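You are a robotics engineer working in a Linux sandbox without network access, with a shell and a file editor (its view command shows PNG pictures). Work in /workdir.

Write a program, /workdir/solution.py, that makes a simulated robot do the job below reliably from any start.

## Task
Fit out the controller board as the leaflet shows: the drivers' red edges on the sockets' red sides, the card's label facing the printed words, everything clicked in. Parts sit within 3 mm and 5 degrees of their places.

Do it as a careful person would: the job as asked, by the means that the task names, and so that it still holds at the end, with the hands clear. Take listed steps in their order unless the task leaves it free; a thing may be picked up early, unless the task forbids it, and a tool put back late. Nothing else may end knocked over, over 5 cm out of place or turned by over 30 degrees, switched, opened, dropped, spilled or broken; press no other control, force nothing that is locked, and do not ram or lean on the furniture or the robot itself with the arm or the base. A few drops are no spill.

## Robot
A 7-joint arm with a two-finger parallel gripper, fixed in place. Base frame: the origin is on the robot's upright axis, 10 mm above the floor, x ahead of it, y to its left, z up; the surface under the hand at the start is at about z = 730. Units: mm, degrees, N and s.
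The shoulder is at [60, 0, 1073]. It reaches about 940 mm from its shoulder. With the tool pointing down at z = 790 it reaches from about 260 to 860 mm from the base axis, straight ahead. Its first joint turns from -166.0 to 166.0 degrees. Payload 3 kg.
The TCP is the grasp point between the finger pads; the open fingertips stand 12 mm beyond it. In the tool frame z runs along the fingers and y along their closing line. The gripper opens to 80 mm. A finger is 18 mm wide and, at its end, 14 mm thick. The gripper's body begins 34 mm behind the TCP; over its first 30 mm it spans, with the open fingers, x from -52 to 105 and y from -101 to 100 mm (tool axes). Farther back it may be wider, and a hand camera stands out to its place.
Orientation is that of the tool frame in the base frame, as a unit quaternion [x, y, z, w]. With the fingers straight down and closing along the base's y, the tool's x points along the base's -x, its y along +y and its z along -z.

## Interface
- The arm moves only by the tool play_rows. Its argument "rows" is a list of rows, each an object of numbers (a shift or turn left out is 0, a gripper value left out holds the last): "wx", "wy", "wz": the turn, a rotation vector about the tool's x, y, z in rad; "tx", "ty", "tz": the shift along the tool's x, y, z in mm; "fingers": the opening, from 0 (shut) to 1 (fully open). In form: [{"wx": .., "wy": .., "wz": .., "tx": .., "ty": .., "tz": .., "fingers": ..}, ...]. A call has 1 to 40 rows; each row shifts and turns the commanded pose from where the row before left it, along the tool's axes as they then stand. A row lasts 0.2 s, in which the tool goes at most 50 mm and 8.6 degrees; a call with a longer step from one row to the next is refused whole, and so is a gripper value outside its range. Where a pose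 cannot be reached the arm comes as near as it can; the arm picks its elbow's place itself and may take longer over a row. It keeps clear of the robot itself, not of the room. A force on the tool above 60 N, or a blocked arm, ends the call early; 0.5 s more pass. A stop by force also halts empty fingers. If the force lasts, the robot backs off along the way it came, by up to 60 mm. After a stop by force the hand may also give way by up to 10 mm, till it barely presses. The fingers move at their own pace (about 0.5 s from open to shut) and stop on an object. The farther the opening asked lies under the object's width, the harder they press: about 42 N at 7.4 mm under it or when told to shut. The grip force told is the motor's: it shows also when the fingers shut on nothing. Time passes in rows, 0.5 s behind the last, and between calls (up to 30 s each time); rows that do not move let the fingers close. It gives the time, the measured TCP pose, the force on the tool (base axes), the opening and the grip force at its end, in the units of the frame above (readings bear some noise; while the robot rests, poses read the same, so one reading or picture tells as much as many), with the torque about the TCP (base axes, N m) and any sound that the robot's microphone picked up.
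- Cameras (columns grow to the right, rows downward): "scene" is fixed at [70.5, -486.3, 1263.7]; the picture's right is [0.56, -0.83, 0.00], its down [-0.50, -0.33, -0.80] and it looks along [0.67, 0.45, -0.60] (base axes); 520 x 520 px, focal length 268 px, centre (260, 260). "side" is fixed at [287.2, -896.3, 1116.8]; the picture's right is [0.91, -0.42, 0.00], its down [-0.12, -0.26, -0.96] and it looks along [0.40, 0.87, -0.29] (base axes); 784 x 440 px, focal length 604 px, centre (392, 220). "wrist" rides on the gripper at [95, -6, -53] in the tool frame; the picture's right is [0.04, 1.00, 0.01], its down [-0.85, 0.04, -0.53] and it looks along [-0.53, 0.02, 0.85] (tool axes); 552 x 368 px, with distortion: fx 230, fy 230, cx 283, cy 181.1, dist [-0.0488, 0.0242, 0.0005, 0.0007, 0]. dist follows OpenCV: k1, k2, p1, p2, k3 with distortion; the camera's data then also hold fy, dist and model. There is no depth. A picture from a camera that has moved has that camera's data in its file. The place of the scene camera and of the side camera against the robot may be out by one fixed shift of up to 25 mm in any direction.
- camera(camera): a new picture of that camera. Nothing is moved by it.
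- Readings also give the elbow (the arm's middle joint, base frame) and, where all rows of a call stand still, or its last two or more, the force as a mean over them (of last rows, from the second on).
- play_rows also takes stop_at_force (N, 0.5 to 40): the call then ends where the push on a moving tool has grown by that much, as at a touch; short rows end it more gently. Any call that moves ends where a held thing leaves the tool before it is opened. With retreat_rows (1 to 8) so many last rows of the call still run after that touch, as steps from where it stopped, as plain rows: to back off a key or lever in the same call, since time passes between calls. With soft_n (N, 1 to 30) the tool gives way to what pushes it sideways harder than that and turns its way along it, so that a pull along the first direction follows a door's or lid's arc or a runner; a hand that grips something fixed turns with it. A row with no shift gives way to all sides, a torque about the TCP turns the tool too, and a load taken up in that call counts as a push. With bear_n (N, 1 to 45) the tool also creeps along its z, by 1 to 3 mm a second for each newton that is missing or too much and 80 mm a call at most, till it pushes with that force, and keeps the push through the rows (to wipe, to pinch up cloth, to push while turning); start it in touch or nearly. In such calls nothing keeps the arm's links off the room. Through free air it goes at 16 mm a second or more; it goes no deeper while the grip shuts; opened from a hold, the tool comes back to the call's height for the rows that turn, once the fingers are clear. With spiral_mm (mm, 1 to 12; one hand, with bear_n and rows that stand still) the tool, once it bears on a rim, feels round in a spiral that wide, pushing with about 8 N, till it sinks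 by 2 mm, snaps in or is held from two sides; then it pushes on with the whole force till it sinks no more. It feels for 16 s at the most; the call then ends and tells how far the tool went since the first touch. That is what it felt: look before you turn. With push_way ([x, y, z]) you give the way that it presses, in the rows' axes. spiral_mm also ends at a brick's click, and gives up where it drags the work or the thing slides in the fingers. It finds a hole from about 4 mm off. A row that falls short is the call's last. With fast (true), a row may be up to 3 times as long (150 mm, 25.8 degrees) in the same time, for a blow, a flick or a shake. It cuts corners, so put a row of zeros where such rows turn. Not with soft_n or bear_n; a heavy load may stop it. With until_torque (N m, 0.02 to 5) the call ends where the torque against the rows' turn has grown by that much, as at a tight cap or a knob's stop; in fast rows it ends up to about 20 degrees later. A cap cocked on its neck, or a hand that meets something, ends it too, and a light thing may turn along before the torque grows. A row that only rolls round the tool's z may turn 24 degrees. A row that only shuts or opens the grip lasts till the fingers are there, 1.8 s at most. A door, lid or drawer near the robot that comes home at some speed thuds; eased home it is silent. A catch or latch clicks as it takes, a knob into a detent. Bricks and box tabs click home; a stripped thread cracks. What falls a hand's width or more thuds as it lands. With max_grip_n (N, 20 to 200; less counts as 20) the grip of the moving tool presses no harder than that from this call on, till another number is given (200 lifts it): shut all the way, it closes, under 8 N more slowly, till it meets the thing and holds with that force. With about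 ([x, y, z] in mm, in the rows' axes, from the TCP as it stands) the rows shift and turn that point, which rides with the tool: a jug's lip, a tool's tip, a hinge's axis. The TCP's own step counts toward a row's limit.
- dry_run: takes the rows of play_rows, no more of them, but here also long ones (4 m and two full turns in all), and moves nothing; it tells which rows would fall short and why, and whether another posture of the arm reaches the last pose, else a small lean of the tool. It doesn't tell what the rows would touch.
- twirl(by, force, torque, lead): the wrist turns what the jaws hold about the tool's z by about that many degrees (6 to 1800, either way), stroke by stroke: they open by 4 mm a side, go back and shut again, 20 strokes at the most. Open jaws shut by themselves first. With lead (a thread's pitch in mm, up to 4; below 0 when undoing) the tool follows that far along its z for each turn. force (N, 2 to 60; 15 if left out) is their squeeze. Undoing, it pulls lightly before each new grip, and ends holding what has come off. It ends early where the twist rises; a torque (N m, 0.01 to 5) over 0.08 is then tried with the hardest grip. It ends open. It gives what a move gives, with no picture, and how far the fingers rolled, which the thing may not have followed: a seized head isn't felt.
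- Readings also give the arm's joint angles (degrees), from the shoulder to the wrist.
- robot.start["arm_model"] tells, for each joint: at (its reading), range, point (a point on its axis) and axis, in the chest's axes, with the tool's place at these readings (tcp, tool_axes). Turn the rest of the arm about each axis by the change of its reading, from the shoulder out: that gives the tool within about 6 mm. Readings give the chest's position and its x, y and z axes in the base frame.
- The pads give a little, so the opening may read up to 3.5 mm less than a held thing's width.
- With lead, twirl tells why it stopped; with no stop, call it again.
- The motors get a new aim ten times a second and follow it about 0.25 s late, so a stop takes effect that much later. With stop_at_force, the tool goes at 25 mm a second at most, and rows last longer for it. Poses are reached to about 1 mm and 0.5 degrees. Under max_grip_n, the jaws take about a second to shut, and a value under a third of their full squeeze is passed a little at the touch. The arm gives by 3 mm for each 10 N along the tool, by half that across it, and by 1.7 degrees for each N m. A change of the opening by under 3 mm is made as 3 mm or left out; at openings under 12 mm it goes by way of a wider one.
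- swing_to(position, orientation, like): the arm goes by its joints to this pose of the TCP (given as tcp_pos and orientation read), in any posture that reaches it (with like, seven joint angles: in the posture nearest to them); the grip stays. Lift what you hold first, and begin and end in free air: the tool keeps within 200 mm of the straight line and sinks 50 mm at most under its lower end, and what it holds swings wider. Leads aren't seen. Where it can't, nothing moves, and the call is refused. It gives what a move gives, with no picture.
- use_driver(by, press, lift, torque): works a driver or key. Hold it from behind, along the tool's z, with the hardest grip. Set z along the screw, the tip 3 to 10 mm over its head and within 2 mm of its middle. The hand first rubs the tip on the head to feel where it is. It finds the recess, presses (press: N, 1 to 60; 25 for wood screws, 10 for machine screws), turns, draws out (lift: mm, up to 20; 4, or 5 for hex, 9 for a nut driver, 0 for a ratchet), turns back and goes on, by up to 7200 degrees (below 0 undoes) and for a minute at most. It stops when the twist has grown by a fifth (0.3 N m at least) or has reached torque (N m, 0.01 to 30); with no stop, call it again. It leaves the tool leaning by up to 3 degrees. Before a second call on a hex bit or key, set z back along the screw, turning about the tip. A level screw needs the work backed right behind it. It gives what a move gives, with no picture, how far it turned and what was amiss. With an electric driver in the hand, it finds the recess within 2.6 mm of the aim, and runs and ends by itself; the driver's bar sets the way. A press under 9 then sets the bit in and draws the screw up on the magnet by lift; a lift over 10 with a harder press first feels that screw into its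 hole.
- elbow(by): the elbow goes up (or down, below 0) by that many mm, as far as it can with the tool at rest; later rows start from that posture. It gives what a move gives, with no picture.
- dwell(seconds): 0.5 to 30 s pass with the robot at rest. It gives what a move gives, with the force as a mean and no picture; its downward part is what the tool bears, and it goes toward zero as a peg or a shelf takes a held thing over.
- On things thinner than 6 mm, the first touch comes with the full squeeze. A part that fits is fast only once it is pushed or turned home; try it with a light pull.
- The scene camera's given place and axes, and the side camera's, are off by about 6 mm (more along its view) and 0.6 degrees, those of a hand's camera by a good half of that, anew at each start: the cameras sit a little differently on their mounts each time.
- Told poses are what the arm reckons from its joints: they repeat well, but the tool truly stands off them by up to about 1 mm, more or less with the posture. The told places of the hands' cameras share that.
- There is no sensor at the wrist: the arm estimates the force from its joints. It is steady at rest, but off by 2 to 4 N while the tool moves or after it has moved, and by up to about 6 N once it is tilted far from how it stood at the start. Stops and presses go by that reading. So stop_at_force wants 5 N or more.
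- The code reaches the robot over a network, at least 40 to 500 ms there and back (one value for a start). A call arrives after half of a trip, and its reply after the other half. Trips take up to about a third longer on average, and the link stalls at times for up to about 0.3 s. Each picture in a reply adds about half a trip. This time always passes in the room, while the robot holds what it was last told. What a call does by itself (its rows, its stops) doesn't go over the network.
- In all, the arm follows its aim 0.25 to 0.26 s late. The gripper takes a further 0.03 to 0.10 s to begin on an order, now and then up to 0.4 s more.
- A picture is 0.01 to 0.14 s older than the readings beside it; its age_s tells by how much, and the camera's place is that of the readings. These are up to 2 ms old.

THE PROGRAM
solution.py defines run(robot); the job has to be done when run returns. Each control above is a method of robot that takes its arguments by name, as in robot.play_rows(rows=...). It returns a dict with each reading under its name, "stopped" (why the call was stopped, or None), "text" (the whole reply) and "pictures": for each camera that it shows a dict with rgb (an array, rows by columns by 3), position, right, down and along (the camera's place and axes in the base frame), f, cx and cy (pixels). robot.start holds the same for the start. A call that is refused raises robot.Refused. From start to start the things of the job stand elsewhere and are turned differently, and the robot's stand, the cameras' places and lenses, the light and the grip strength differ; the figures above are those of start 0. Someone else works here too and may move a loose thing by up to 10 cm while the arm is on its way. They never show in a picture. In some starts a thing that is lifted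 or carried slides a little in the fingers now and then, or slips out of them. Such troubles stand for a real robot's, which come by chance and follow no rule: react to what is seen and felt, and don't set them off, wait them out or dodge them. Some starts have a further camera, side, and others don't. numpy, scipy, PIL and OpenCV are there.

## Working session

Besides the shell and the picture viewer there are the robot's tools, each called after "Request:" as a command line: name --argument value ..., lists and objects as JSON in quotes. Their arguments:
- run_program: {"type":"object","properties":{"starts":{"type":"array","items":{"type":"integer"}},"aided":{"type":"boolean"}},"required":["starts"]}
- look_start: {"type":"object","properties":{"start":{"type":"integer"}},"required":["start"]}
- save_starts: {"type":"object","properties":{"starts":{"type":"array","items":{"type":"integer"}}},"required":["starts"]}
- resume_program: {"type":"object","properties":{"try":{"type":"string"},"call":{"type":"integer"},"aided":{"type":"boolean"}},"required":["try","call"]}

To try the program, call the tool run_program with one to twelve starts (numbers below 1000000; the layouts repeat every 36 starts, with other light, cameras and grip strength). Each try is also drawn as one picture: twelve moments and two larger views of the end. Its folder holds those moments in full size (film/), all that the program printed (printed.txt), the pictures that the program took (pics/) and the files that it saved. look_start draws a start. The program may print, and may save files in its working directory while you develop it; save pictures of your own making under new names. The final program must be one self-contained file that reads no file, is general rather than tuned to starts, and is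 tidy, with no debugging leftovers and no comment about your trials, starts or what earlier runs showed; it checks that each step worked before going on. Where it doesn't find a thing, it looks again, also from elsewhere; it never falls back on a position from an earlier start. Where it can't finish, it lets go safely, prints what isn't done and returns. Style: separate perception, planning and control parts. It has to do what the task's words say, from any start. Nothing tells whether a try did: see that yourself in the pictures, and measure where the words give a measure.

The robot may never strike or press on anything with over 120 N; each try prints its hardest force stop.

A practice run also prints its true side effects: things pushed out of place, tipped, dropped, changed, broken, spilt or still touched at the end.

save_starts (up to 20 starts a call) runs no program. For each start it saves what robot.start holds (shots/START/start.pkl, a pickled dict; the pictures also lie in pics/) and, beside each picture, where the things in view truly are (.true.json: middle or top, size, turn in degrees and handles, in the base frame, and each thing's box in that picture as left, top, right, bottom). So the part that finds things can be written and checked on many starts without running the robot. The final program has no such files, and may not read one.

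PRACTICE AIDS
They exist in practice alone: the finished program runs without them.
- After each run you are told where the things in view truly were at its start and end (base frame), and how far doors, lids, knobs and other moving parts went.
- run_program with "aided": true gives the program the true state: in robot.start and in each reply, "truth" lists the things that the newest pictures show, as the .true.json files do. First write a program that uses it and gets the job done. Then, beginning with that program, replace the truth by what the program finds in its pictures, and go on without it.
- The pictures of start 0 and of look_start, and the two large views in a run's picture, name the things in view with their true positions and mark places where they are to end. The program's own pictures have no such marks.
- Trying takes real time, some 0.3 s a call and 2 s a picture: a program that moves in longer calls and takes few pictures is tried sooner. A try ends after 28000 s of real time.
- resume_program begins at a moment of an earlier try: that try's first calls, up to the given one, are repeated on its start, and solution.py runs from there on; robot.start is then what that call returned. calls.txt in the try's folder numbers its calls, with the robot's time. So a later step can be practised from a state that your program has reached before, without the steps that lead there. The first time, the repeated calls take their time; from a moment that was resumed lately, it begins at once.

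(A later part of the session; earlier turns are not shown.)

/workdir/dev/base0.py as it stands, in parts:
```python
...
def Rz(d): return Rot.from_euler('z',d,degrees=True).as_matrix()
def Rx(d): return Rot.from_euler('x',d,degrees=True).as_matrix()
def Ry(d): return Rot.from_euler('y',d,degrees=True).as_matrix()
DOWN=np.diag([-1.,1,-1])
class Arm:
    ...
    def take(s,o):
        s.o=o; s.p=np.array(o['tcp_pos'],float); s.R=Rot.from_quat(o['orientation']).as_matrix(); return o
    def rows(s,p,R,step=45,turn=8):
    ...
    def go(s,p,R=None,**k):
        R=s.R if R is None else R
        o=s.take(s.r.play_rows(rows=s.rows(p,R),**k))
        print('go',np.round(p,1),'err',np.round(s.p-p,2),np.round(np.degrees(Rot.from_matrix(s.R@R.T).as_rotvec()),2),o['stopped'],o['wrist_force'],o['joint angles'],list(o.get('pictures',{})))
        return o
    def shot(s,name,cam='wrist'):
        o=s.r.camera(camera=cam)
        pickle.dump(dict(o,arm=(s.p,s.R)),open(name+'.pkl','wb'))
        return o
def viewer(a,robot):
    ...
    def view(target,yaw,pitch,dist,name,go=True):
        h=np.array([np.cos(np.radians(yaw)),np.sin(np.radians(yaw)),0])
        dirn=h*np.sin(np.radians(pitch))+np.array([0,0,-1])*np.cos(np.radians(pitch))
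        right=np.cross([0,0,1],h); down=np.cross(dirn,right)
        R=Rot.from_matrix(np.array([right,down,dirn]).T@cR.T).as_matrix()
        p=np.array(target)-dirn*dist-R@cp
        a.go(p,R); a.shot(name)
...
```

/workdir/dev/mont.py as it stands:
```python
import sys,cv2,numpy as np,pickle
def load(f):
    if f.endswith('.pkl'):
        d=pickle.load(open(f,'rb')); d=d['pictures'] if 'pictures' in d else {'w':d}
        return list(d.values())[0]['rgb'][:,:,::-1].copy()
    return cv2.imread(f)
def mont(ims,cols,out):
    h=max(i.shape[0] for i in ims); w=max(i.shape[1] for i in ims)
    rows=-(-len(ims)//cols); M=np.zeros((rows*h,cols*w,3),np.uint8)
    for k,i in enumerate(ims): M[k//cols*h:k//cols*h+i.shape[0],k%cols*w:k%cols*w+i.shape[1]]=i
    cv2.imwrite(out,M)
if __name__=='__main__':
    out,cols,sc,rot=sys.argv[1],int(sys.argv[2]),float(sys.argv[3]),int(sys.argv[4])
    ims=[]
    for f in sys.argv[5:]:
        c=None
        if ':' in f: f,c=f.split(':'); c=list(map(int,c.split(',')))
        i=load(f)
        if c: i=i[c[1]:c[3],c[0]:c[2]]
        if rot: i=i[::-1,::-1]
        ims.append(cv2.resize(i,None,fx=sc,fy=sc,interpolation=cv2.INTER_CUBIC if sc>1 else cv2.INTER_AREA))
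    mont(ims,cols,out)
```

Request:
run_program --starts '[0]' --aided true

```text
start 0: the program ran to its end; ended at 102 s after 64 calls; force stops 0; side effects: none; picture: runs/005_start0/film.png
truly, at the start (base frame, mm): stepper driver middle [590.0, 72.0, 747.0], turned -66.0 degrees; stepper driver middle [533.0, 21.0, 747.0], turned -44.0 degrees; stepper driver middle [541.0, 166.0, 747.0], turned -162.0 degrees; stepper driver middle [713.0, -66.0, 747.0], turned -6.0 degrees; stepper driver middle [715.0, -123.0, 747.0], turned -1.0 degrees; red fuse middle [697.0, -383.0, 742.0], turned -145.0 degrees; yellow fuse middle [576.0, -366.0, 742.0], turned 138.0 degrees; memory card middle [618.0, -364.0, 755.0], turned -97.0 degrees; two-way terminal plug middle [716.0, -242.0, 746.0], turned 22.0 degrees; four-way terminal plug middle [552.0, -268.0, 746.0], turned -116.0 degrees; fan bracket middle [689.0, 107.0, 753.0], turned 129.0 degrees; controller board middle [620.0, -116.0, 763.0], turned -84.0 degrees; controller kit board middle [644.0, -113.0, 740.0], turned -84.0 degrees
truly, at the end (base frame, mm): stepper driver middle [590.0, 72.0, 747.0], turned -66.0 degrees; stepper driver middle [533.0, 21.0, 747.0], turned -44.0 degrees; stepper driver middle [541.0, 166.0, 747.0], turned -162.0 degrees; stepper driver middle [713.0, -66.0, 747.0], turned -6.0 degrees; red fuse middle [697.0, -383.0, 742.0], turned -145.0 degrees; yellow fuse middle [576.0, -366.0, 742.0], turned 138.0 degrees; memory card middle [618.0, -364.0, 755.0], turned -97.0 degrees; two-way terminal plug middle [716.0, -242.0, 746.0], turned 22.0 degrees; four-way terminal plug middle [552.0, -268.0, 746.0], turned -116.0 degrees; fan bracket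 middle [689.0, 107.0, 753.0], turned 129.0 degrees; controller board middle [620.0, -116.0, 763.0], turned -84.0 degrees; controller kit board middle [644.0, -113.0, 740.0], turned -84.0 degrees
l got [-1.3, 1.0, 1.9] [94.5, -47.3, -137.6, 133.3, 10.1, 50.1, 38.5] []
TILT -55 z 746.9 [-1.3, 1.0, 1.9] [-0.07, -0.17, -0.2]
go [ 420 -140  870] err [ 0.4 -0.4 -0.5] [ 0.09  0.22 -0.07] None [-1.6, -0.1, -2.0] [81.9, -29.4, -121.9, 138.1, 19.7, 63.2, 39.8] []
go [ 420 -140  870] err [ 0.  -0.4  0.7] [ 0.38 -0.15  0.1 ] None [-0.9, 0.9, -0.8] [81.8, -33.2, -123.2, 136.0, 19.6, 67.0, 39.4] []
go [ 420.  -140.   774.3] err [-0.1  -0.5  -0.29] [ 0.02 -0.05 -0.4 ] None [-0.8, 1.3, 2.9] [91.0, -46.8, -134.9, 132.3, 12.2, 56.8, 38.5] []
go [ 420 -140  725] err [-0.6  0.3 27.6] [-0.27 -0.   -0.  ] stopped in row 2: the force on the tool changed by as much as was asked; the commanded pose now lies on the row's line, as far along as the tool got [-0.1, 2.4, 5.0] [92.7, -49.8, -136.9, 131.0, 10.3, 55.1, 38.3] []
TILT -60 z 752.6 [-0.1, 2.4, 5.0] [-0.28, 0.03, -0.2]
go [ 420 -140  870] err [ 1.1 -0.4  0.2] [-0.38  0.03  0.11] None [-0.6, 0.6, 0.5] [81.5, -33.1, -122.7, 136.2, 19.1, 66.2, 40.0] []
go [ 420 -140  870] err [-0.7  0.2 -0.3] [ 0.26  0.14 -0.2 ] None [0.1, 1.5, 3.2] [81.7, -40.9, -125.6, 132.0, 19.3, 73.2, 40.0] []
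go [ 420.  -140.   784.5] err [0.5  0.4  0.25] [ 0.66  0.09 -0.13] None [0.2, 0.6, 4.2] [89.5, -52.2, -135.2, 127.2, 13.7, 66.9, 37.8] []
go [ 420 -140  725] err [ 0.5  0.1 38.8] [-0.15 -0.09  0.13] stopped in row 1: the force on the tool changed by as much as was asked; the commanded pose now lies on the row's line, as far along as the tool got [-0.5, 0.2, 5.1] [90.9, -54.8, -136.8, 125.8, 11.9, 65.3, 37.4] []
TILT -70 z 763.8 [-0.5, 0.2, 5.1] [-0.21, 0.16, -0.33]
go [ 420 -140  870] err [ 0.2 -0.5  0.1] [-0.15 -0.09  0.13] None [0.8, -0.5, 1.1] [81.8, -40.7, -125.4, 131.8, 19.0, 73.1, 40.0] []
go [ 420 -140  870] err [-0.4 -0.5  0.2] [ 0.42  0.27 -0.2 ] None [-1.0, 0.5, 3.6] [82.2, -48.2, -127.9, 127.6, 19.9, 80.0, 40.6] []
go [ 420.  -140.   793.1] err [ 0.9   0.   -1.21] [ 0.13 -0.25 -0.21] None [-1.2, 3.0, 3.1] [88.4, -57.7, -135.6, 122.5, 14.9, 75.2, 37.6] []
go [ 420 -140  725] err [ 0.5 -0.1 48.8] [-0.21 -0.13 -0.22] stopped in row 1: the force on the tool changed by as much as was asked; the commanded pose now lies on the row's line, as far along as the tool got [-0.5, 1.5, 3.0] [89.4, -60.1, -137.0, 121.2, 13.6, 74.2, 37.2] []
TILT -80 z 773.8 [-0.5, 1.5, 3.0] [-0.11, 0.05, -0.08]
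go [ 420 -140  870] err [-1.   0.3  0.7] [-0.27 -0.16  0.19] None [1.4, 1.3, 1.7] [82.1, -47.8, -127.6, 127.8, 19.5, 79.8, 40.3] []
time 68.47193598747253
```

```bash
cd /workdir; R=runs/005_start0; grep -E "TILT|time" $R/printed.txt; head -8 $R/printed.txt | cut -c1-200; grep -A14 "TILT 0" $R/printed.txt; python3 dev/mont.py /tmp/a.png 2 1.2 0 $R/g_side.pkl $R/g_front.pkl $R/g_side3.pkl $R/g_front3.pkl
```

```text
time 15.356694459915161
TILT 0 z 743.1 [0.8, 0.3, 0.6] [0.04, 0.03, 0.04]
TILT 20 z 745.5 [-1.9, -1.9, -0.4] [0.09, -0.3, 0.18]
TILT 30 z 745.7 [-1.5, 0.0, 1.3] [0.03, -0.27, 0.29]
TILT 35 z 745.6 [-1.1, 0.7, 2.1] [0.17, -0.09, 0.28]
TILT 40 z 754.5 [0.6, -1.6, -0.4] [0.05, -0.22, 0.01]
TILT 50 z 772.2 [-1.7, -1.5, -0.2] [0.13, -0.13, 0.23]
TILT 60 z 790.6 [-1.0, -1.0, 1.4] [0.21, -0.17, 0.28]
TILT -30 z 745.6 [-1.4, 1.1, 2.8] [-0.12, -0.05, -0.07]
TILT -45 z 745.7 [-0.7, 1.3, 5.5] [-0.33, -0.08, -0.06]
TILT -55 z 746.9 [-1.3, 1.0, 1.9] [-0.07, -0.17, -0.2]
TILT -60 z 752.6 [-0.1, 2.4, 5.0] [-0.28, 0.03, -0.2]
TILT -70 z 763.8 [-0.5, 0.2, 5.1] [-0.21, 0.16, -0.33]
TILT -80 z 773.8 [-0.5, 1.5, 3.0] [-0.11, 0.05, -0.08]
time 68.47193598747253
go [ 412.7 -625.5  943.8] err [0.36 0.23 0.73] [ 0.12 -0.06  0.26] None [-0.9, 0.6, 0.2] [-29.6, 38.1, -34.2, 93.7, 8.7, 44.7, -37.4] []
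go [ 412.7 -625.5  943.8] err [ 0.36  0.13 -0.67] [-0.03  0.17 -0.24] None [0.3, -0.4, -0.3] [-42.5, 34.3, -18.6, 93.8, -5.7, 44.4, -118.3] []
go [ 355.6 -748.7 1067.6] err [-0.34 -0.11  0.25] [-0.04  0.18 -0.18] None [-1.5, -0.4, -0.7] [-56.8, 47.5, -16.8, 52.7, -0.2, 69.6, -132.0] []
go [ 355.6 -748.7 1067.6] err [-0.04  0.29 -0.25] [-0.41 -0.29  0.3 ] None [-2.3, 0.8, -0.2] [-50.4, 48.7, -28.9, 54.2, 10.0, 68.6, -46.0] []
go [ 430 -130  900] err [0.  1.5 3.4] [ 0.11 -0.11  0.11] None [-1.2, -0.4, -1.1] [-4.9, -8.6, -15.1, 157.5, -4.2, 30.8, -16.3] []
time 15.356694459915161
go [ 420 -140  870] err [ 0.1 -0.6 -0.5] [ 0.08 -0.08 -0.32] None [0.9, 0.2, 1.4] [-12.5, -3.0, -9.1, 158.8, -0.9, 24.1, 69.7] []
go [ 420. -140.  747.] err [-0.1  0.1  0.5] [0.24 0.08 0.32] None [0.5, 1.0, 0.5] [-17.2, 22.4, -1.3, 154.4, 12.0, 3.4, 59.3] []
TILT 0 z 743.1 [0.8, 0.3, 0.6] [0.04, 0.03, 0.04]
t: 25.7
tcp_pos: [419.7, -139.3, 743.1]
orientation: [0.705, 0.709, 0.001, -0.002]
wrist_force: [0.8, 0.3, 0.6]
wrist_torque: [0.04, 0.03, 0.04]
width: 20.0
gripper_force: 0.0
joint angles: [-17.5, 23.3, -1.0, 154.2, 12.2, 2.7, 59.1]
elbow: [250.8, -61.9, 1331.0]
joints allow a turn about the tool's z of: [100.0, -330.0]
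chest position: [-0.1, 0.0, 1073.0]
chest axes: [[1.0, 0.0, 0.0], [0.0, 1.0, 0.0], [0.0, 0.0, 1.0]]
stopped in row 1: the force on the tool changed by as much as was asked; the commanded pose now lies on the row's line, as far along as the tool got
go [ 420 -140  870] err [-0.5 -0.6  0.2] [-0.24 -0.24 -0.32] None [0.8, 0.5, -1.9] [-7.8, -3.4, -13.9, 159.1, -2.3, 24.0, 70.7] []
```

View /tmp/a.png

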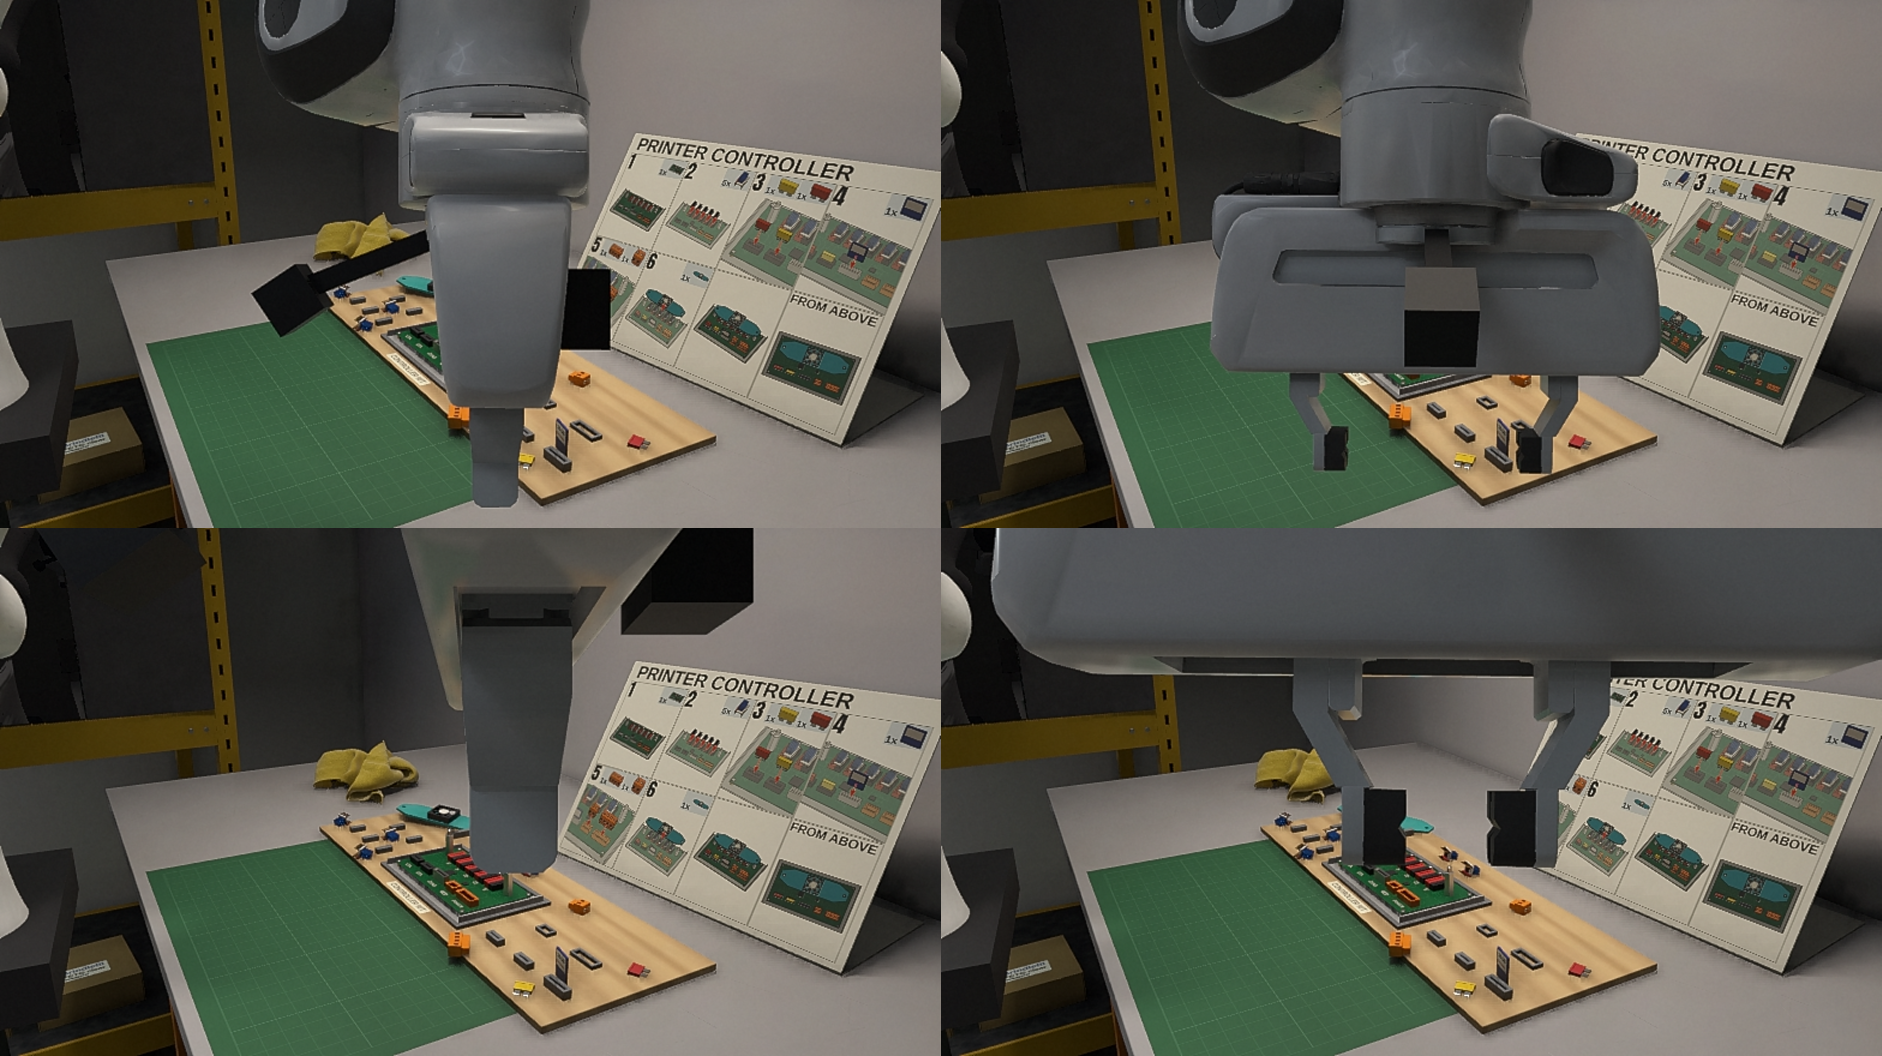

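```bash
cd /workdir; cat dev/base0.py > solution.py; cat >> solution.py <<'E'
def run(robot):
    a=Arm(robot); view=viewer(a,robot)
    B=Rz(-84); c=np.array([620,-116,739.])
    def W(x,y,z): return c+B@[x,y,z]
    def ring(name,p,h,r,yaw=6):
        p=np.array(p,float)
        for i,(dx,dy) in enumerate([(0,0),(r,0),(0,0.62*r),(-r,0),(0,-0.62*r)]):
            view(p+Rz(yaw-90)@[dx,dy,0],yaw,0,h,f'{name}{i}')
    view(W(0,0,10),6,0,200,'b0')
    for i,(x,y) in enumerate([(-60,-25),(0,-25),(60,-25),(60,25),(0,25),(-60,25)]):
        view(W(x,y,10),6,0,70,f'b{i+1}')
    view(W(0,0,10),6,50,190,'b7')
    view(W(0,0,10),86,35,160,'b8')
    view(W(0,0,10),-74,35,160,'b9')
    view(W(0,0,10),6,0,200,'b10')
    view([590,72,747],6,0,150,'l0')
    ring('d',[590,72,747],52,45,24)
    view([533,21,747],6,0,50,'d5')
    view([713,-66,747],6,0,100,'d6')
    view([685,-66,747],6,0,62,'d7')
    view([600,-330,747],6,0,150,'r0')
    ring('p',[552,-268,746],58,50,-26)
    ring('f',[576,-366,742],58,50,-42)
    view([590,-364,750],6,0,50,'c0')
    view([645,-364,750],6,0,50,'c1')
    view([618,-364,755],-7,60,130,'c2')
    view([700,-242,746],6,0,60,'q0')
    view([716,-242,746],-68,45,130,'q1')
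    view([620,-116,746],6,20,200,'b11')
    view([689,107,753],39,0,90,'n0')
    view([689,107,753],39,50,150,'n1')
E
```

```text
(no output)
```

Request:
run_program --starts '[0]' --aided true

```text
start 0: the program ran to its end; ended at 90 s after 78 calls; force stops 22, the hardest at 104 N; side effects: controller board was pushed out of place; picture: runs/006_start0/film.png
truly, at the start (base frame, mm): stepper driver middle [590.0, 72.0, 747.0], turned -66.0 degrees; stepper driver middle [533.0, 21.0, 747.0], turned -44.0 degrees; stepper driver middle [541.0, 166.0, 747.0], turned -162.0 degrees; stepper driver middle [713.0, -66.0, 747.0], turned -6.0 degrees; stepper driver middle [715.0, -123.0, 747.0], turned -1.0 degrees; red fuse middle [697.0, -383.0, 742.0], turned -145.0 degrees; yellow fuse middle [576.0, -366.0, 742.0], turned 138.0 degrees; memory card middle [618.0, -364.0, 755.0], turned -97.0 degrees; two-way terminal plug middle [716.0, -242.0, 746.0], turned 22.0 degrees; four-way terminal plug middle [552.0, -268.0, 746.0], turned -116.0 degrees; fan bracket middle [689.0, 107.0, 753.0], turned 129.0 degrees; controller board middle [620.0, -116.0, 763.0], turned -84.0 degrees; controller kit board middle [644.0, -113.0, 740.0], turned -84.0 degrees
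truly, at the end (base frame, mm): stepper driver middle [721.0, -256.0, 747.0], turned -103.0 degrees; stepper driver middle [652.0, -278.0, 747.0], turned -43.0 degrees; stepper driver middle [676.0, -7.0, 740.0], turned 80.0 degrees; stepper driver middle [812.0, -395.0, 747.0], turned -10.0 degrees; stepper driver middle [806.0, -454.0, 747.0], turned -9.0 degrees; red fuse middle [728.0, -777.0, 733.0], turned 176.0 degrees; yellow fuse middle [563.0, -425.0, 733.0], turned 149.0 degrees; memory card middle [678.0, -681.0, 740.0], turned -110.0 degrees; two-way terminal plug middle [784.0, -574.0, 746.0], turned 13.0 degrees; four-way terminal plug middle [548.0, -340.0, 737.0], turned -131.0 degrees; fan bracket middle [831.0, -229.0, 746.0], turned 134.0 degrees; yellow towel middle [650.0, 383.0, 755.0], its own corners [[671.0, 486.0, 739.0], [578.0, 396.0, 731.0], [636.0, 260.0, 733.0], [695.0, 436.0, 746.0]], 20% lying open; controller leaflet middle [990.0, -224.0, 863.0], turned -84.0 degrees
88] stopped in row 3: the force on the tool passed its limit at 67 N (the readings are from after the stop); the commanded pose is now the measured one [0.8, 2.0, 0.2] [-27.4, 66.5, -9.4, 57.8, 13.2, 86.7, -3.5] []
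go [ 583.4 -437.6  705.8] err [30.33 41.25 51.07] [ 3.05 -5.24  4.95] stopped in row 3: the force on the tool passed its limit at 68 N (the readings are from after the stop); the commanded pose is now the measured one [-0.7, 2.1, 2.6] [-33.3, 75.9, -9.5, 40.2, 14.0, 94.7, -2.6] []
go [ 639.9 -421.1  705.8] err [-20.97  23.64  50.97] [ 2.69 -5.03  4.32] None [-2.1, 6.3, 18.5] [-34.8, 84.6, -9.2, 24.0, 14.2, 101.9, -0.1] []
go [ 650.3 -363.2  705.8] err [-31.39 -34.16  50.97] [ 2.73 -5.04  4.08] None [-5.6, 2.7, 23.1] [-34.8, 84.3, -9.2, 24.6, 14.2, 101.6, 0.0] []
go [ 593.8 -379.7  705.8] err [ 24.41 -16.75  50.27] [ 2.59 -6.6   1.33] stopped in row 2: the force on the tool passed its limit at 78 N (the readings are from after the stop); the commanded pose is now the measured one [-0.1, -1.4, 3.6] [-36.9, 73.7, -1.7, 43.7, 8.9, 91.2, 1.7] []
go [ 642.9 -356.7  705.8] err [ -0.78 -21.23  52.07] [  3.71  -3.74 -17.57] stopped in row 5: the force on the tool passed its limit at 78 N (the readings are from after the stop); the commanded pose is now the measured one [1.9, 2.8, 5.1] [-30.1, 81.7, -4.1, 28.8, -1.8, 97.8, -18.3] []
go [ 697.9 -356.7  705.8] err [-56.98 -23.53  51.87] [  3.39  -3.67 -16.99] None [-2.9, 0.5, 6.5] [-29.8, 81.9, -5.0, 28.5, -1.5, 97.7, -18.9] []
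go [ 613.9 -361.7  819.1] err [ 0.51  0.32 -2.02] [-0.43  0.02 -0.2 ] None [-0.3, 1.1, 1.1] [-54.2, 38.8, 22.4, 117.0, 17.5, 2.4, -47.1] []
go [ 752.9 -234.7  711.8] err [-66.38 -59.43  50.17] [-2.000e-02 -2.732e+01 -5.270e+00] stopped in row 6: the force on the tool passed its limit at 60 N (the readings are from after the stop); the commanded pose is now the measured one [-0.8, -0.2, -0.3] [-20.3, 52.0, -5.2, 86.0, 1.6, 46.0, -22.3] []
go [ 722.3 -252.8  809.1] err [ 0.33 -0.77 -0.06] [-0.27 -0.1  -0.36] None [-2.1, -0.2, -0.2] [1.5, 47.9, -23.7, 95.3, 12.9, 31.7, 46.6] []
go [ 633.7 -112.8  863.7] err [-1.28 -0.61 -0.3 ] [-0.17 -0.17  0.1 ] None [0.2, -2.0, -1.8] [-4.4, 27.9, -6.4, 110.4, -0.1, 53.3, -13.8] []
go [729.4 141.9 748.8] err [-1.26  1.45  0.37] [ 0.13 -0.08  0.02] None [-1.2, -0.7, 0.0] [15.7, 76.6, -0.1, 39.9, -11.6, 93.4, -18.2] []
go [681.3 103.  829.8] err [ 0.49 -0.64  1.04] [-0.01  0.12 -0.  ] None [-0.8, 0.0, -0.4] [-9.6, 32.2, 18.1, 120.1, 3.5, 14.3, -35.1] []
```

```bash
cd /workdir; R=$(ls -d runs/* | tail -1); echo $R; cut -c1-150 $R/printed.txt | awk '{print}' | head -50 | tail -12; python3 dev/mont.py /tmp/a.png 3 1.15 1 $R/d[0-7].pkl $R/l0.pkl
```

```text
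runs/006_start0
go [ 583.4 -437.6  705.8] err [30.33 41.25 51.07] [ 3.05 -5.24  4.95] stopped in row 3: the force on the tool passed its limit at 68 N (the readings a
go [ 639.9 -421.1  705.8] err [-20.97  23.64  50.97] [ 2.69 -5.03  4.32] None [-2.1, 6.3, 18.5] [-34.8, 84.6, -9.2, 24.0, 14.2, 101.9, -0.1] []
go [ 650.3 -363.2  705.8] err [-31.39 -34.16  50.97] [ 2.73 -5.04  4.08] None [-5.6, 2.7, 23.1] [-34.8, 84.3, -9.2, 24.6, 14.2, 101.6, 0.0] []
go [ 593.8 -379.7  705.8] err [ 24.41 -16.75  50.27] [ 2.59 -6.6   1.33] stopped in row 2: the force on the tool passed its limit at 78 N (the reading
go [ 642.9 -356.7  705.8] err [ -0.78 -21.23  52.07] [  3.71  -3.74 -17.57] stopped in row 5: the force on the tool passed its limit at 78 N (the read
go [ 697.9 -356.7  705.8] err [-56.98 -23.53  51.87] [  3.39  -3.67 -16.99] None [-2.9, 0.5, 6.5] [-29.8, 81.9, -5.0, 28.5, -1.5, 97.7, -18.9] []
go [ 613.9 -361.7  819.1] err [ 0.51  0.32 -2.02] [-0.43  0.02 -0.2 ] None [-0.3, 1.1, 1.1] [-54.2, 38.8, 22.4, 117.0, 17.5, 2.4, -47.1] []
go [ 752.9 -234.7  711.8] err [-66.38 -59.43  50.17] [-2.000e-02 -2.732e+01 -5.270e+00] stopped in row 6: the force on the tool passed its limit at 60
go [ 722.3 -252.8  809.1] err [ 0.33 -0.77 -0.06] [-0.27 -0.1  -0.36] None [-2.1, -0.2, -0.2] [1.5, 47.9, -23.7, 95.3, 12.9, 31.7, 46.6] []
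go [ 633.7 -112.8  863.7] err [-1.28 -0.61 -0.3 ] [-0.17 -0.17  0.1 ] None [0.2, -2.0, -1.8] [-4.4, 27.9, -6.4, 110.4, -0.1, 53.3, -13.8] []
go [729.4 141.9 748.8] err [-1.26  1.45  0.37] [ 0.13 -0.08  0.02] None [-1.2, -0.7, 0.0] [15.7, 76.6, -0.1, 39.9, -11.6, 93.4, -18.2] []
go [681.3 103.  829.8] err [ 0.49 -0.64  1.04] [-0.01  0.12 -0.  ] None [-0.8, 0.0, -0.4] [-9.6, 32.2, 18.1, 120.1, 3.5, 14.3, -35.1] []
```

View /tmp/a.png

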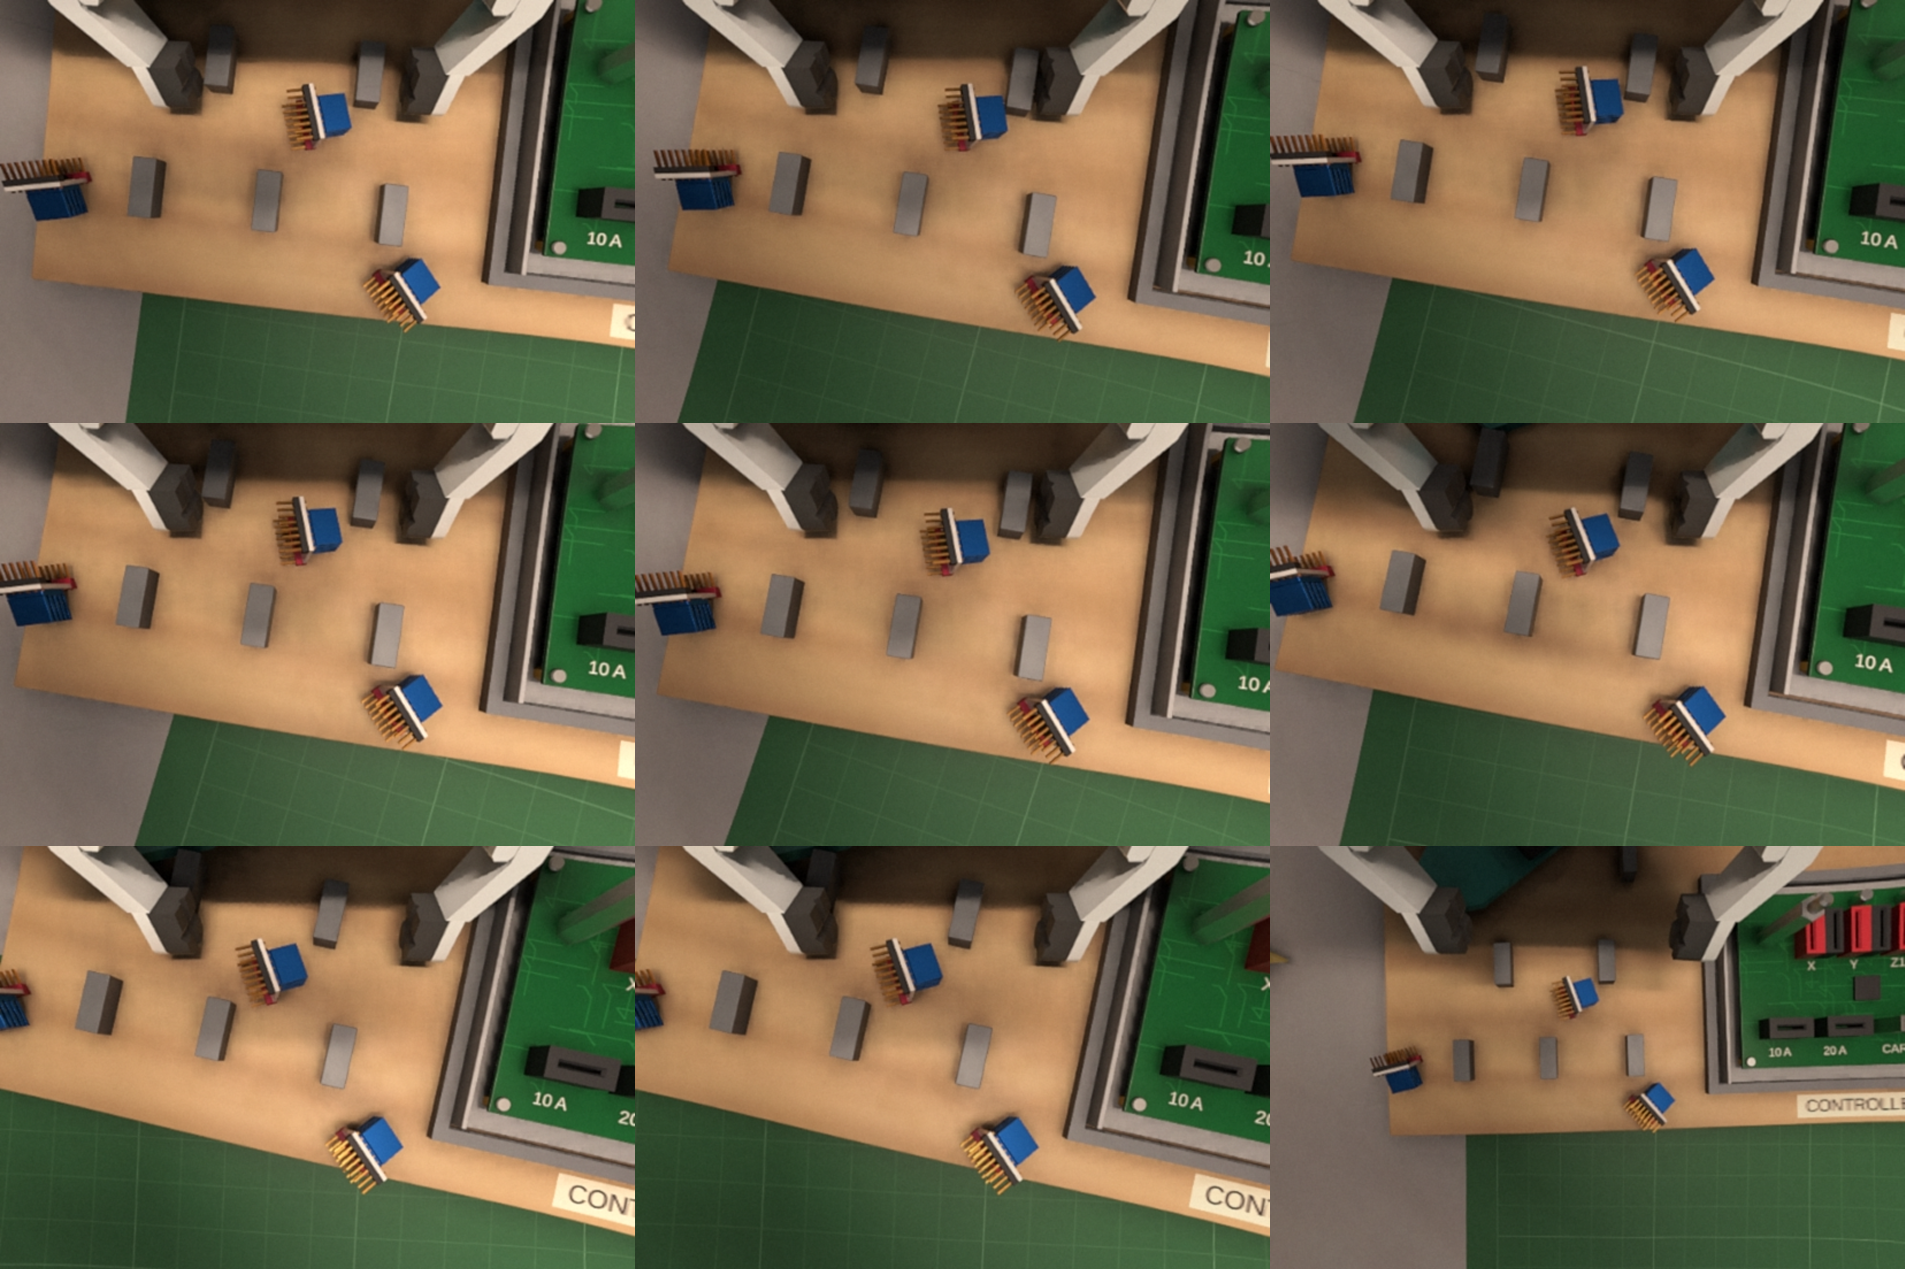

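```bash
cd /workdir; cat >> dev/base0.py <<'E'
HP=np.array([[x,y,12] for x in(-9,9) for y in(-54,54)]+[[95,y,-50] for y in(-14,14)]+[[109,y,-69] for y in(-14,14)]+[[-52,y,-47] for y in(-25,25)]+[[x,y,-34] for x in(-20,20) for y in(-100,100)],float)
def closer(a,robot):
    w=robot.start['pictures']['wrist']
    cp=a.R.T@(w['position']-a.p)
    def view(target,yaw,tilt,pitch,dist,name,floor,side=0):
        R=Rz(yaw)@DOWN@Ry(-tilt)
        d=Rz(yaw)@Rx(side)@[np.sin(np.radians(pitch)),0,-np.cos(np.radians(pitch))]
        while True:
            p=np.array(target)-d*dist-R@cp
            if (HP@R.T+p)[:,2].min()>floor: break
            dist+=2
        low=lambda p,R:(HP@R.T+p)[:,2].min()
        if np.linalg.norm(p-a.p)>5 and min(low(p,R),low(a.p,a.R))<795:
            r=a.rows(a.p+[0,0,max(0,805-low(a.p,a.R))],a.R)
            p0,R0=a.p,a.R; a.p=a.p+[0,0,max(0,805-low(a.p,a.R))]
            q=p+[0,0,max(0,805-low(p,R))]; r+=a.rows(q,R); a.p,a.R=q,R; r+=a.rows(p,R,20)
            o=a.take(robot.play_rows(rows=r))
        else: o=a.go(p,R)
        print(name,dist,o['stopped'],np.round(a.p-p,1))
        assert not o['stopped']
        a.shot(name)
    return view
E
cat dev/base0.py > solution.py; cat >> solution.py <<'E'
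def run(robot):
    a=Arm(robot); view=closer(a,robot)
    B=Rz(-84); c=np.array([620,-116,739.])
    def W(x,y,z): return c+B@[x,y,z]
    view(W(0,0,10),6,-30,0,150,'b0',792)
    for i,(x,y) in enumerate([(-60,-32),(0,-32),(60,-32),(60,25),(0,25),(-60,25)]):
        view(W(x,y,15),6,-5,5,70,f'b{i+1}',791)
    view(W(0,0,10),6,20,50,130,'b7',792)
    view(W(0,0,10),86,0,25,130,'b8',792)
    view(W(0,0,10),-74,0,25,130,'b9',792)
    view([590,72,747],6,-15,10,130,'l0',775)
    view([533,21,747],46,0,8,50,'d0',765)
    view([533,21,747],46,30,60,45,'d1',765)
    view([533,21,747],-44,30,60,45,'d2',790)
    view([590,72,747],110,30,55,45,'d3',765)
    view([541,166,747],18,30,55,45,'d4',765)
    view([541,166,747],-72,30,55,45,'d5',765)
    view([600,-330,747],6,-15,10,130,'r0',778)
    view([552,-268,746],-26,0,8,50,'p0',778)
    view([552,-268,746],-26,35,55,45,'p1',765)
    view([552,-268,746],64,35,55,45,'p2',768)
    view([552,-268,746],-116,35,55,45,'p3',760)
    view([576,-366,742],-42,0,8,50,'f0',776)
    view([576,-366,742],-42,35,55,40,'f1',760)
    view([618,-364,755],-7,38,55,40,'c0',776)
    view([618,-364,755],-140,38,55,40,'c1',776)
    view([716,-242,746],-68,20,45,50,'q1',765)
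    view([689,107,753],39,-20,5,90,'n0',778)
    view([689,107,753],39,30,55,100,'n1',778)
E
```

```text
(no output)
```

Request:
run_program --starts '[0]' --aided true

```text
start 0: the program ran to its end; ended at 93 s after 58 calls; force stops 0; side effects: none; picture: runs/007_start0/film.png
truly, at the start (base frame, mm): stepper driver middle [590.0, 72.0, 747.0], turned -66.0 degrees; stepper driver middle [533.0, 21.0, 747.0], turned -44.0 degrees; stepper driver middle [541.0, 166.0, 747.0], turned -162.0 degrees; stepper driver middle [713.0, -66.0, 747.0], turned -6.0 degrees; stepper driver middle [715.0, -123.0, 747.0], turned -1.0 degrees; red fuse middle [697.0, -383.0, 742.0], turned -145.0 degrees; yellow fuse middle [576.0, -366.0, 742.0], turned 138.0 degrees; memory card middle [618.0, -364.0, 755.0], turned -97.0 degrees; two-way terminal plug middle [716.0, -242.0, 746.0], turned 22.0 degrees; four-way terminal plug middle [552.0, -268.0, 746.0], turned -116.0 degrees; fan bracket middle [689.0, 107.0, 753.0], turned 129.0 degrees; controller board middle [620.0, -116.0, 763.0], turned -84.0 degrees; controller kit board middle [644.0, -113.0, 740.0], turned -84.0 degrees
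truly, at the end (base frame, mm): stepper driver middle [590.0, 72.0, 747.0], turned -66.0 degrees; stepper driver middle [533.0, 21.0, 747.0], turned -44.0 degrees; stepper driver middle [541.0, 166.0, 747.0], turned -162.0 degrees; stepper driver middle [713.0, -66.0, 747.0], turned -6.0 degrees; stepper driver middle [715.0, -123.0, 747.0], turned -1.0 degrees; red fuse middle [697.0, -383.0, 742.0], turned -145.0 degrees; yellow fuse middle [576.0, -366.0, 742.0], turned 138.0 degrees; memory card middle [618.0, -364.0, 755.0], turned -97.0 degrees; two-way terminal plug middle [716.0, -242.0, 746.0], turned 22.0 degrees; four-way terminal plug middle [552.0, -268.0, 746.0], turned -116.0 degrees; fan bracket middle [689.0, 107.0, 753.0], turned 129.0 degrees; controller board middle [620.0, -116.0, 763.0], turned -84.0 degrees; controller kit board middle [644.0, -113.0, 740.0], turned -84.0 degrees; controller leaflet middle [936.0, -234.0, 863.0], turned -77.0 degrees
b0 152 None [-0.4  0.2 -0.1]
b1 110 None [ 0.1 -0.2  0.6]
b2 110 None [-0.4 -0.1  0. ]
b3 110 None [ 0.3 -0.1 -0.8]
b4 110 None [-0.6  0.5 -0.2]
b5 110 None [ 0.1 -0.2  1.1]
b6 110 None [ 0.  -0.1  0.3]
b7 130 None [-0.3 -0.2 -0.1]
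go [617.1 -75.7 815.2] err [ 0.48  0.25 -0.12] [-0.07  0.25  0.44] None [0.2, -1.1, 0.5] [-14.8, 27.0, 6.7, 124.0, -6.4, 29.5, -89.6] []
b8 130 None [ 0.5  0.3 -0.1]
go [ 636.5 -152.9  815.2] err [-0.91 -0.57 -0.42] [ 0.27 -0.21 -0.56] None [0.5, 2.0, -0.2] [9.8, 33.8, -24.4, 116.1, 24.3, 34.8, 43.4] []
b9 130 None [-0.9 -0.6 -0.4]
l0 130 None [-1.1  0.  -0.9]
d0 84 None [ 0.  -0.3  0. ]
d1 61 None [-0.1 -0.6 -0.4]
d2 111 None [0.3 0.8 0.6]
d3 53 None [ 0.3  0.5 -0.7]
d4 53 None [ 0.5 -0.2 -0.6]
d5 53 None [ 0.   0.1 -0.2]
r0 130 None [ 0.1  0.8 -0.5]
p0 98 None [-0.  -0.7 -0.2]
p1 45 None [ 0.4 -0.7  1.1]
p2 45 None [-0.6  0.7 -1. ]
p3 45 None [ 3.8 10.2 35.2]
f0 100 None [-110.    92.3   30.7]
f1 40 None [-105.1   88.2   44.1]
c0 40 None [-161.9   43.8   25.4]
c1 40 None [-33.5  87.1  25.3]
q1 70 None [-211.2  -35.7   41.7]
n0 122 None [-201.2 -478.6   27.6]
go [705.7 127.9 813.2] err [-174.14 -456.68    8.03] [  -5.09   -5.18 -169.51] None [0.8, 1.8, -0.2] [-83.6, 65.6, 69.9, 109.2, -89.4, 94.7, -208.9] []
n1 100 None [-174.1 -456.7    8. ]
```

```bash
cd /workdir; R=$(ls -d runs/* | tail -1); echo $R; python3 dev/mont.py /tmp/a.png 3 1.15 1 $R/d[0-7].pkl $R/l0.pkl $R/n?.pkl;  python3 dev/mont.py /tmp/b.png 3 1.15 1 $R/p[0-7].pkl $R/f?.pkl $R/c?.pkl $R/q1.pkl; python3 dev/mont.py /tmp/c.png 3 1.15 1 $R/b[1-9].pkl
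```

```text
runs/007_start0
```

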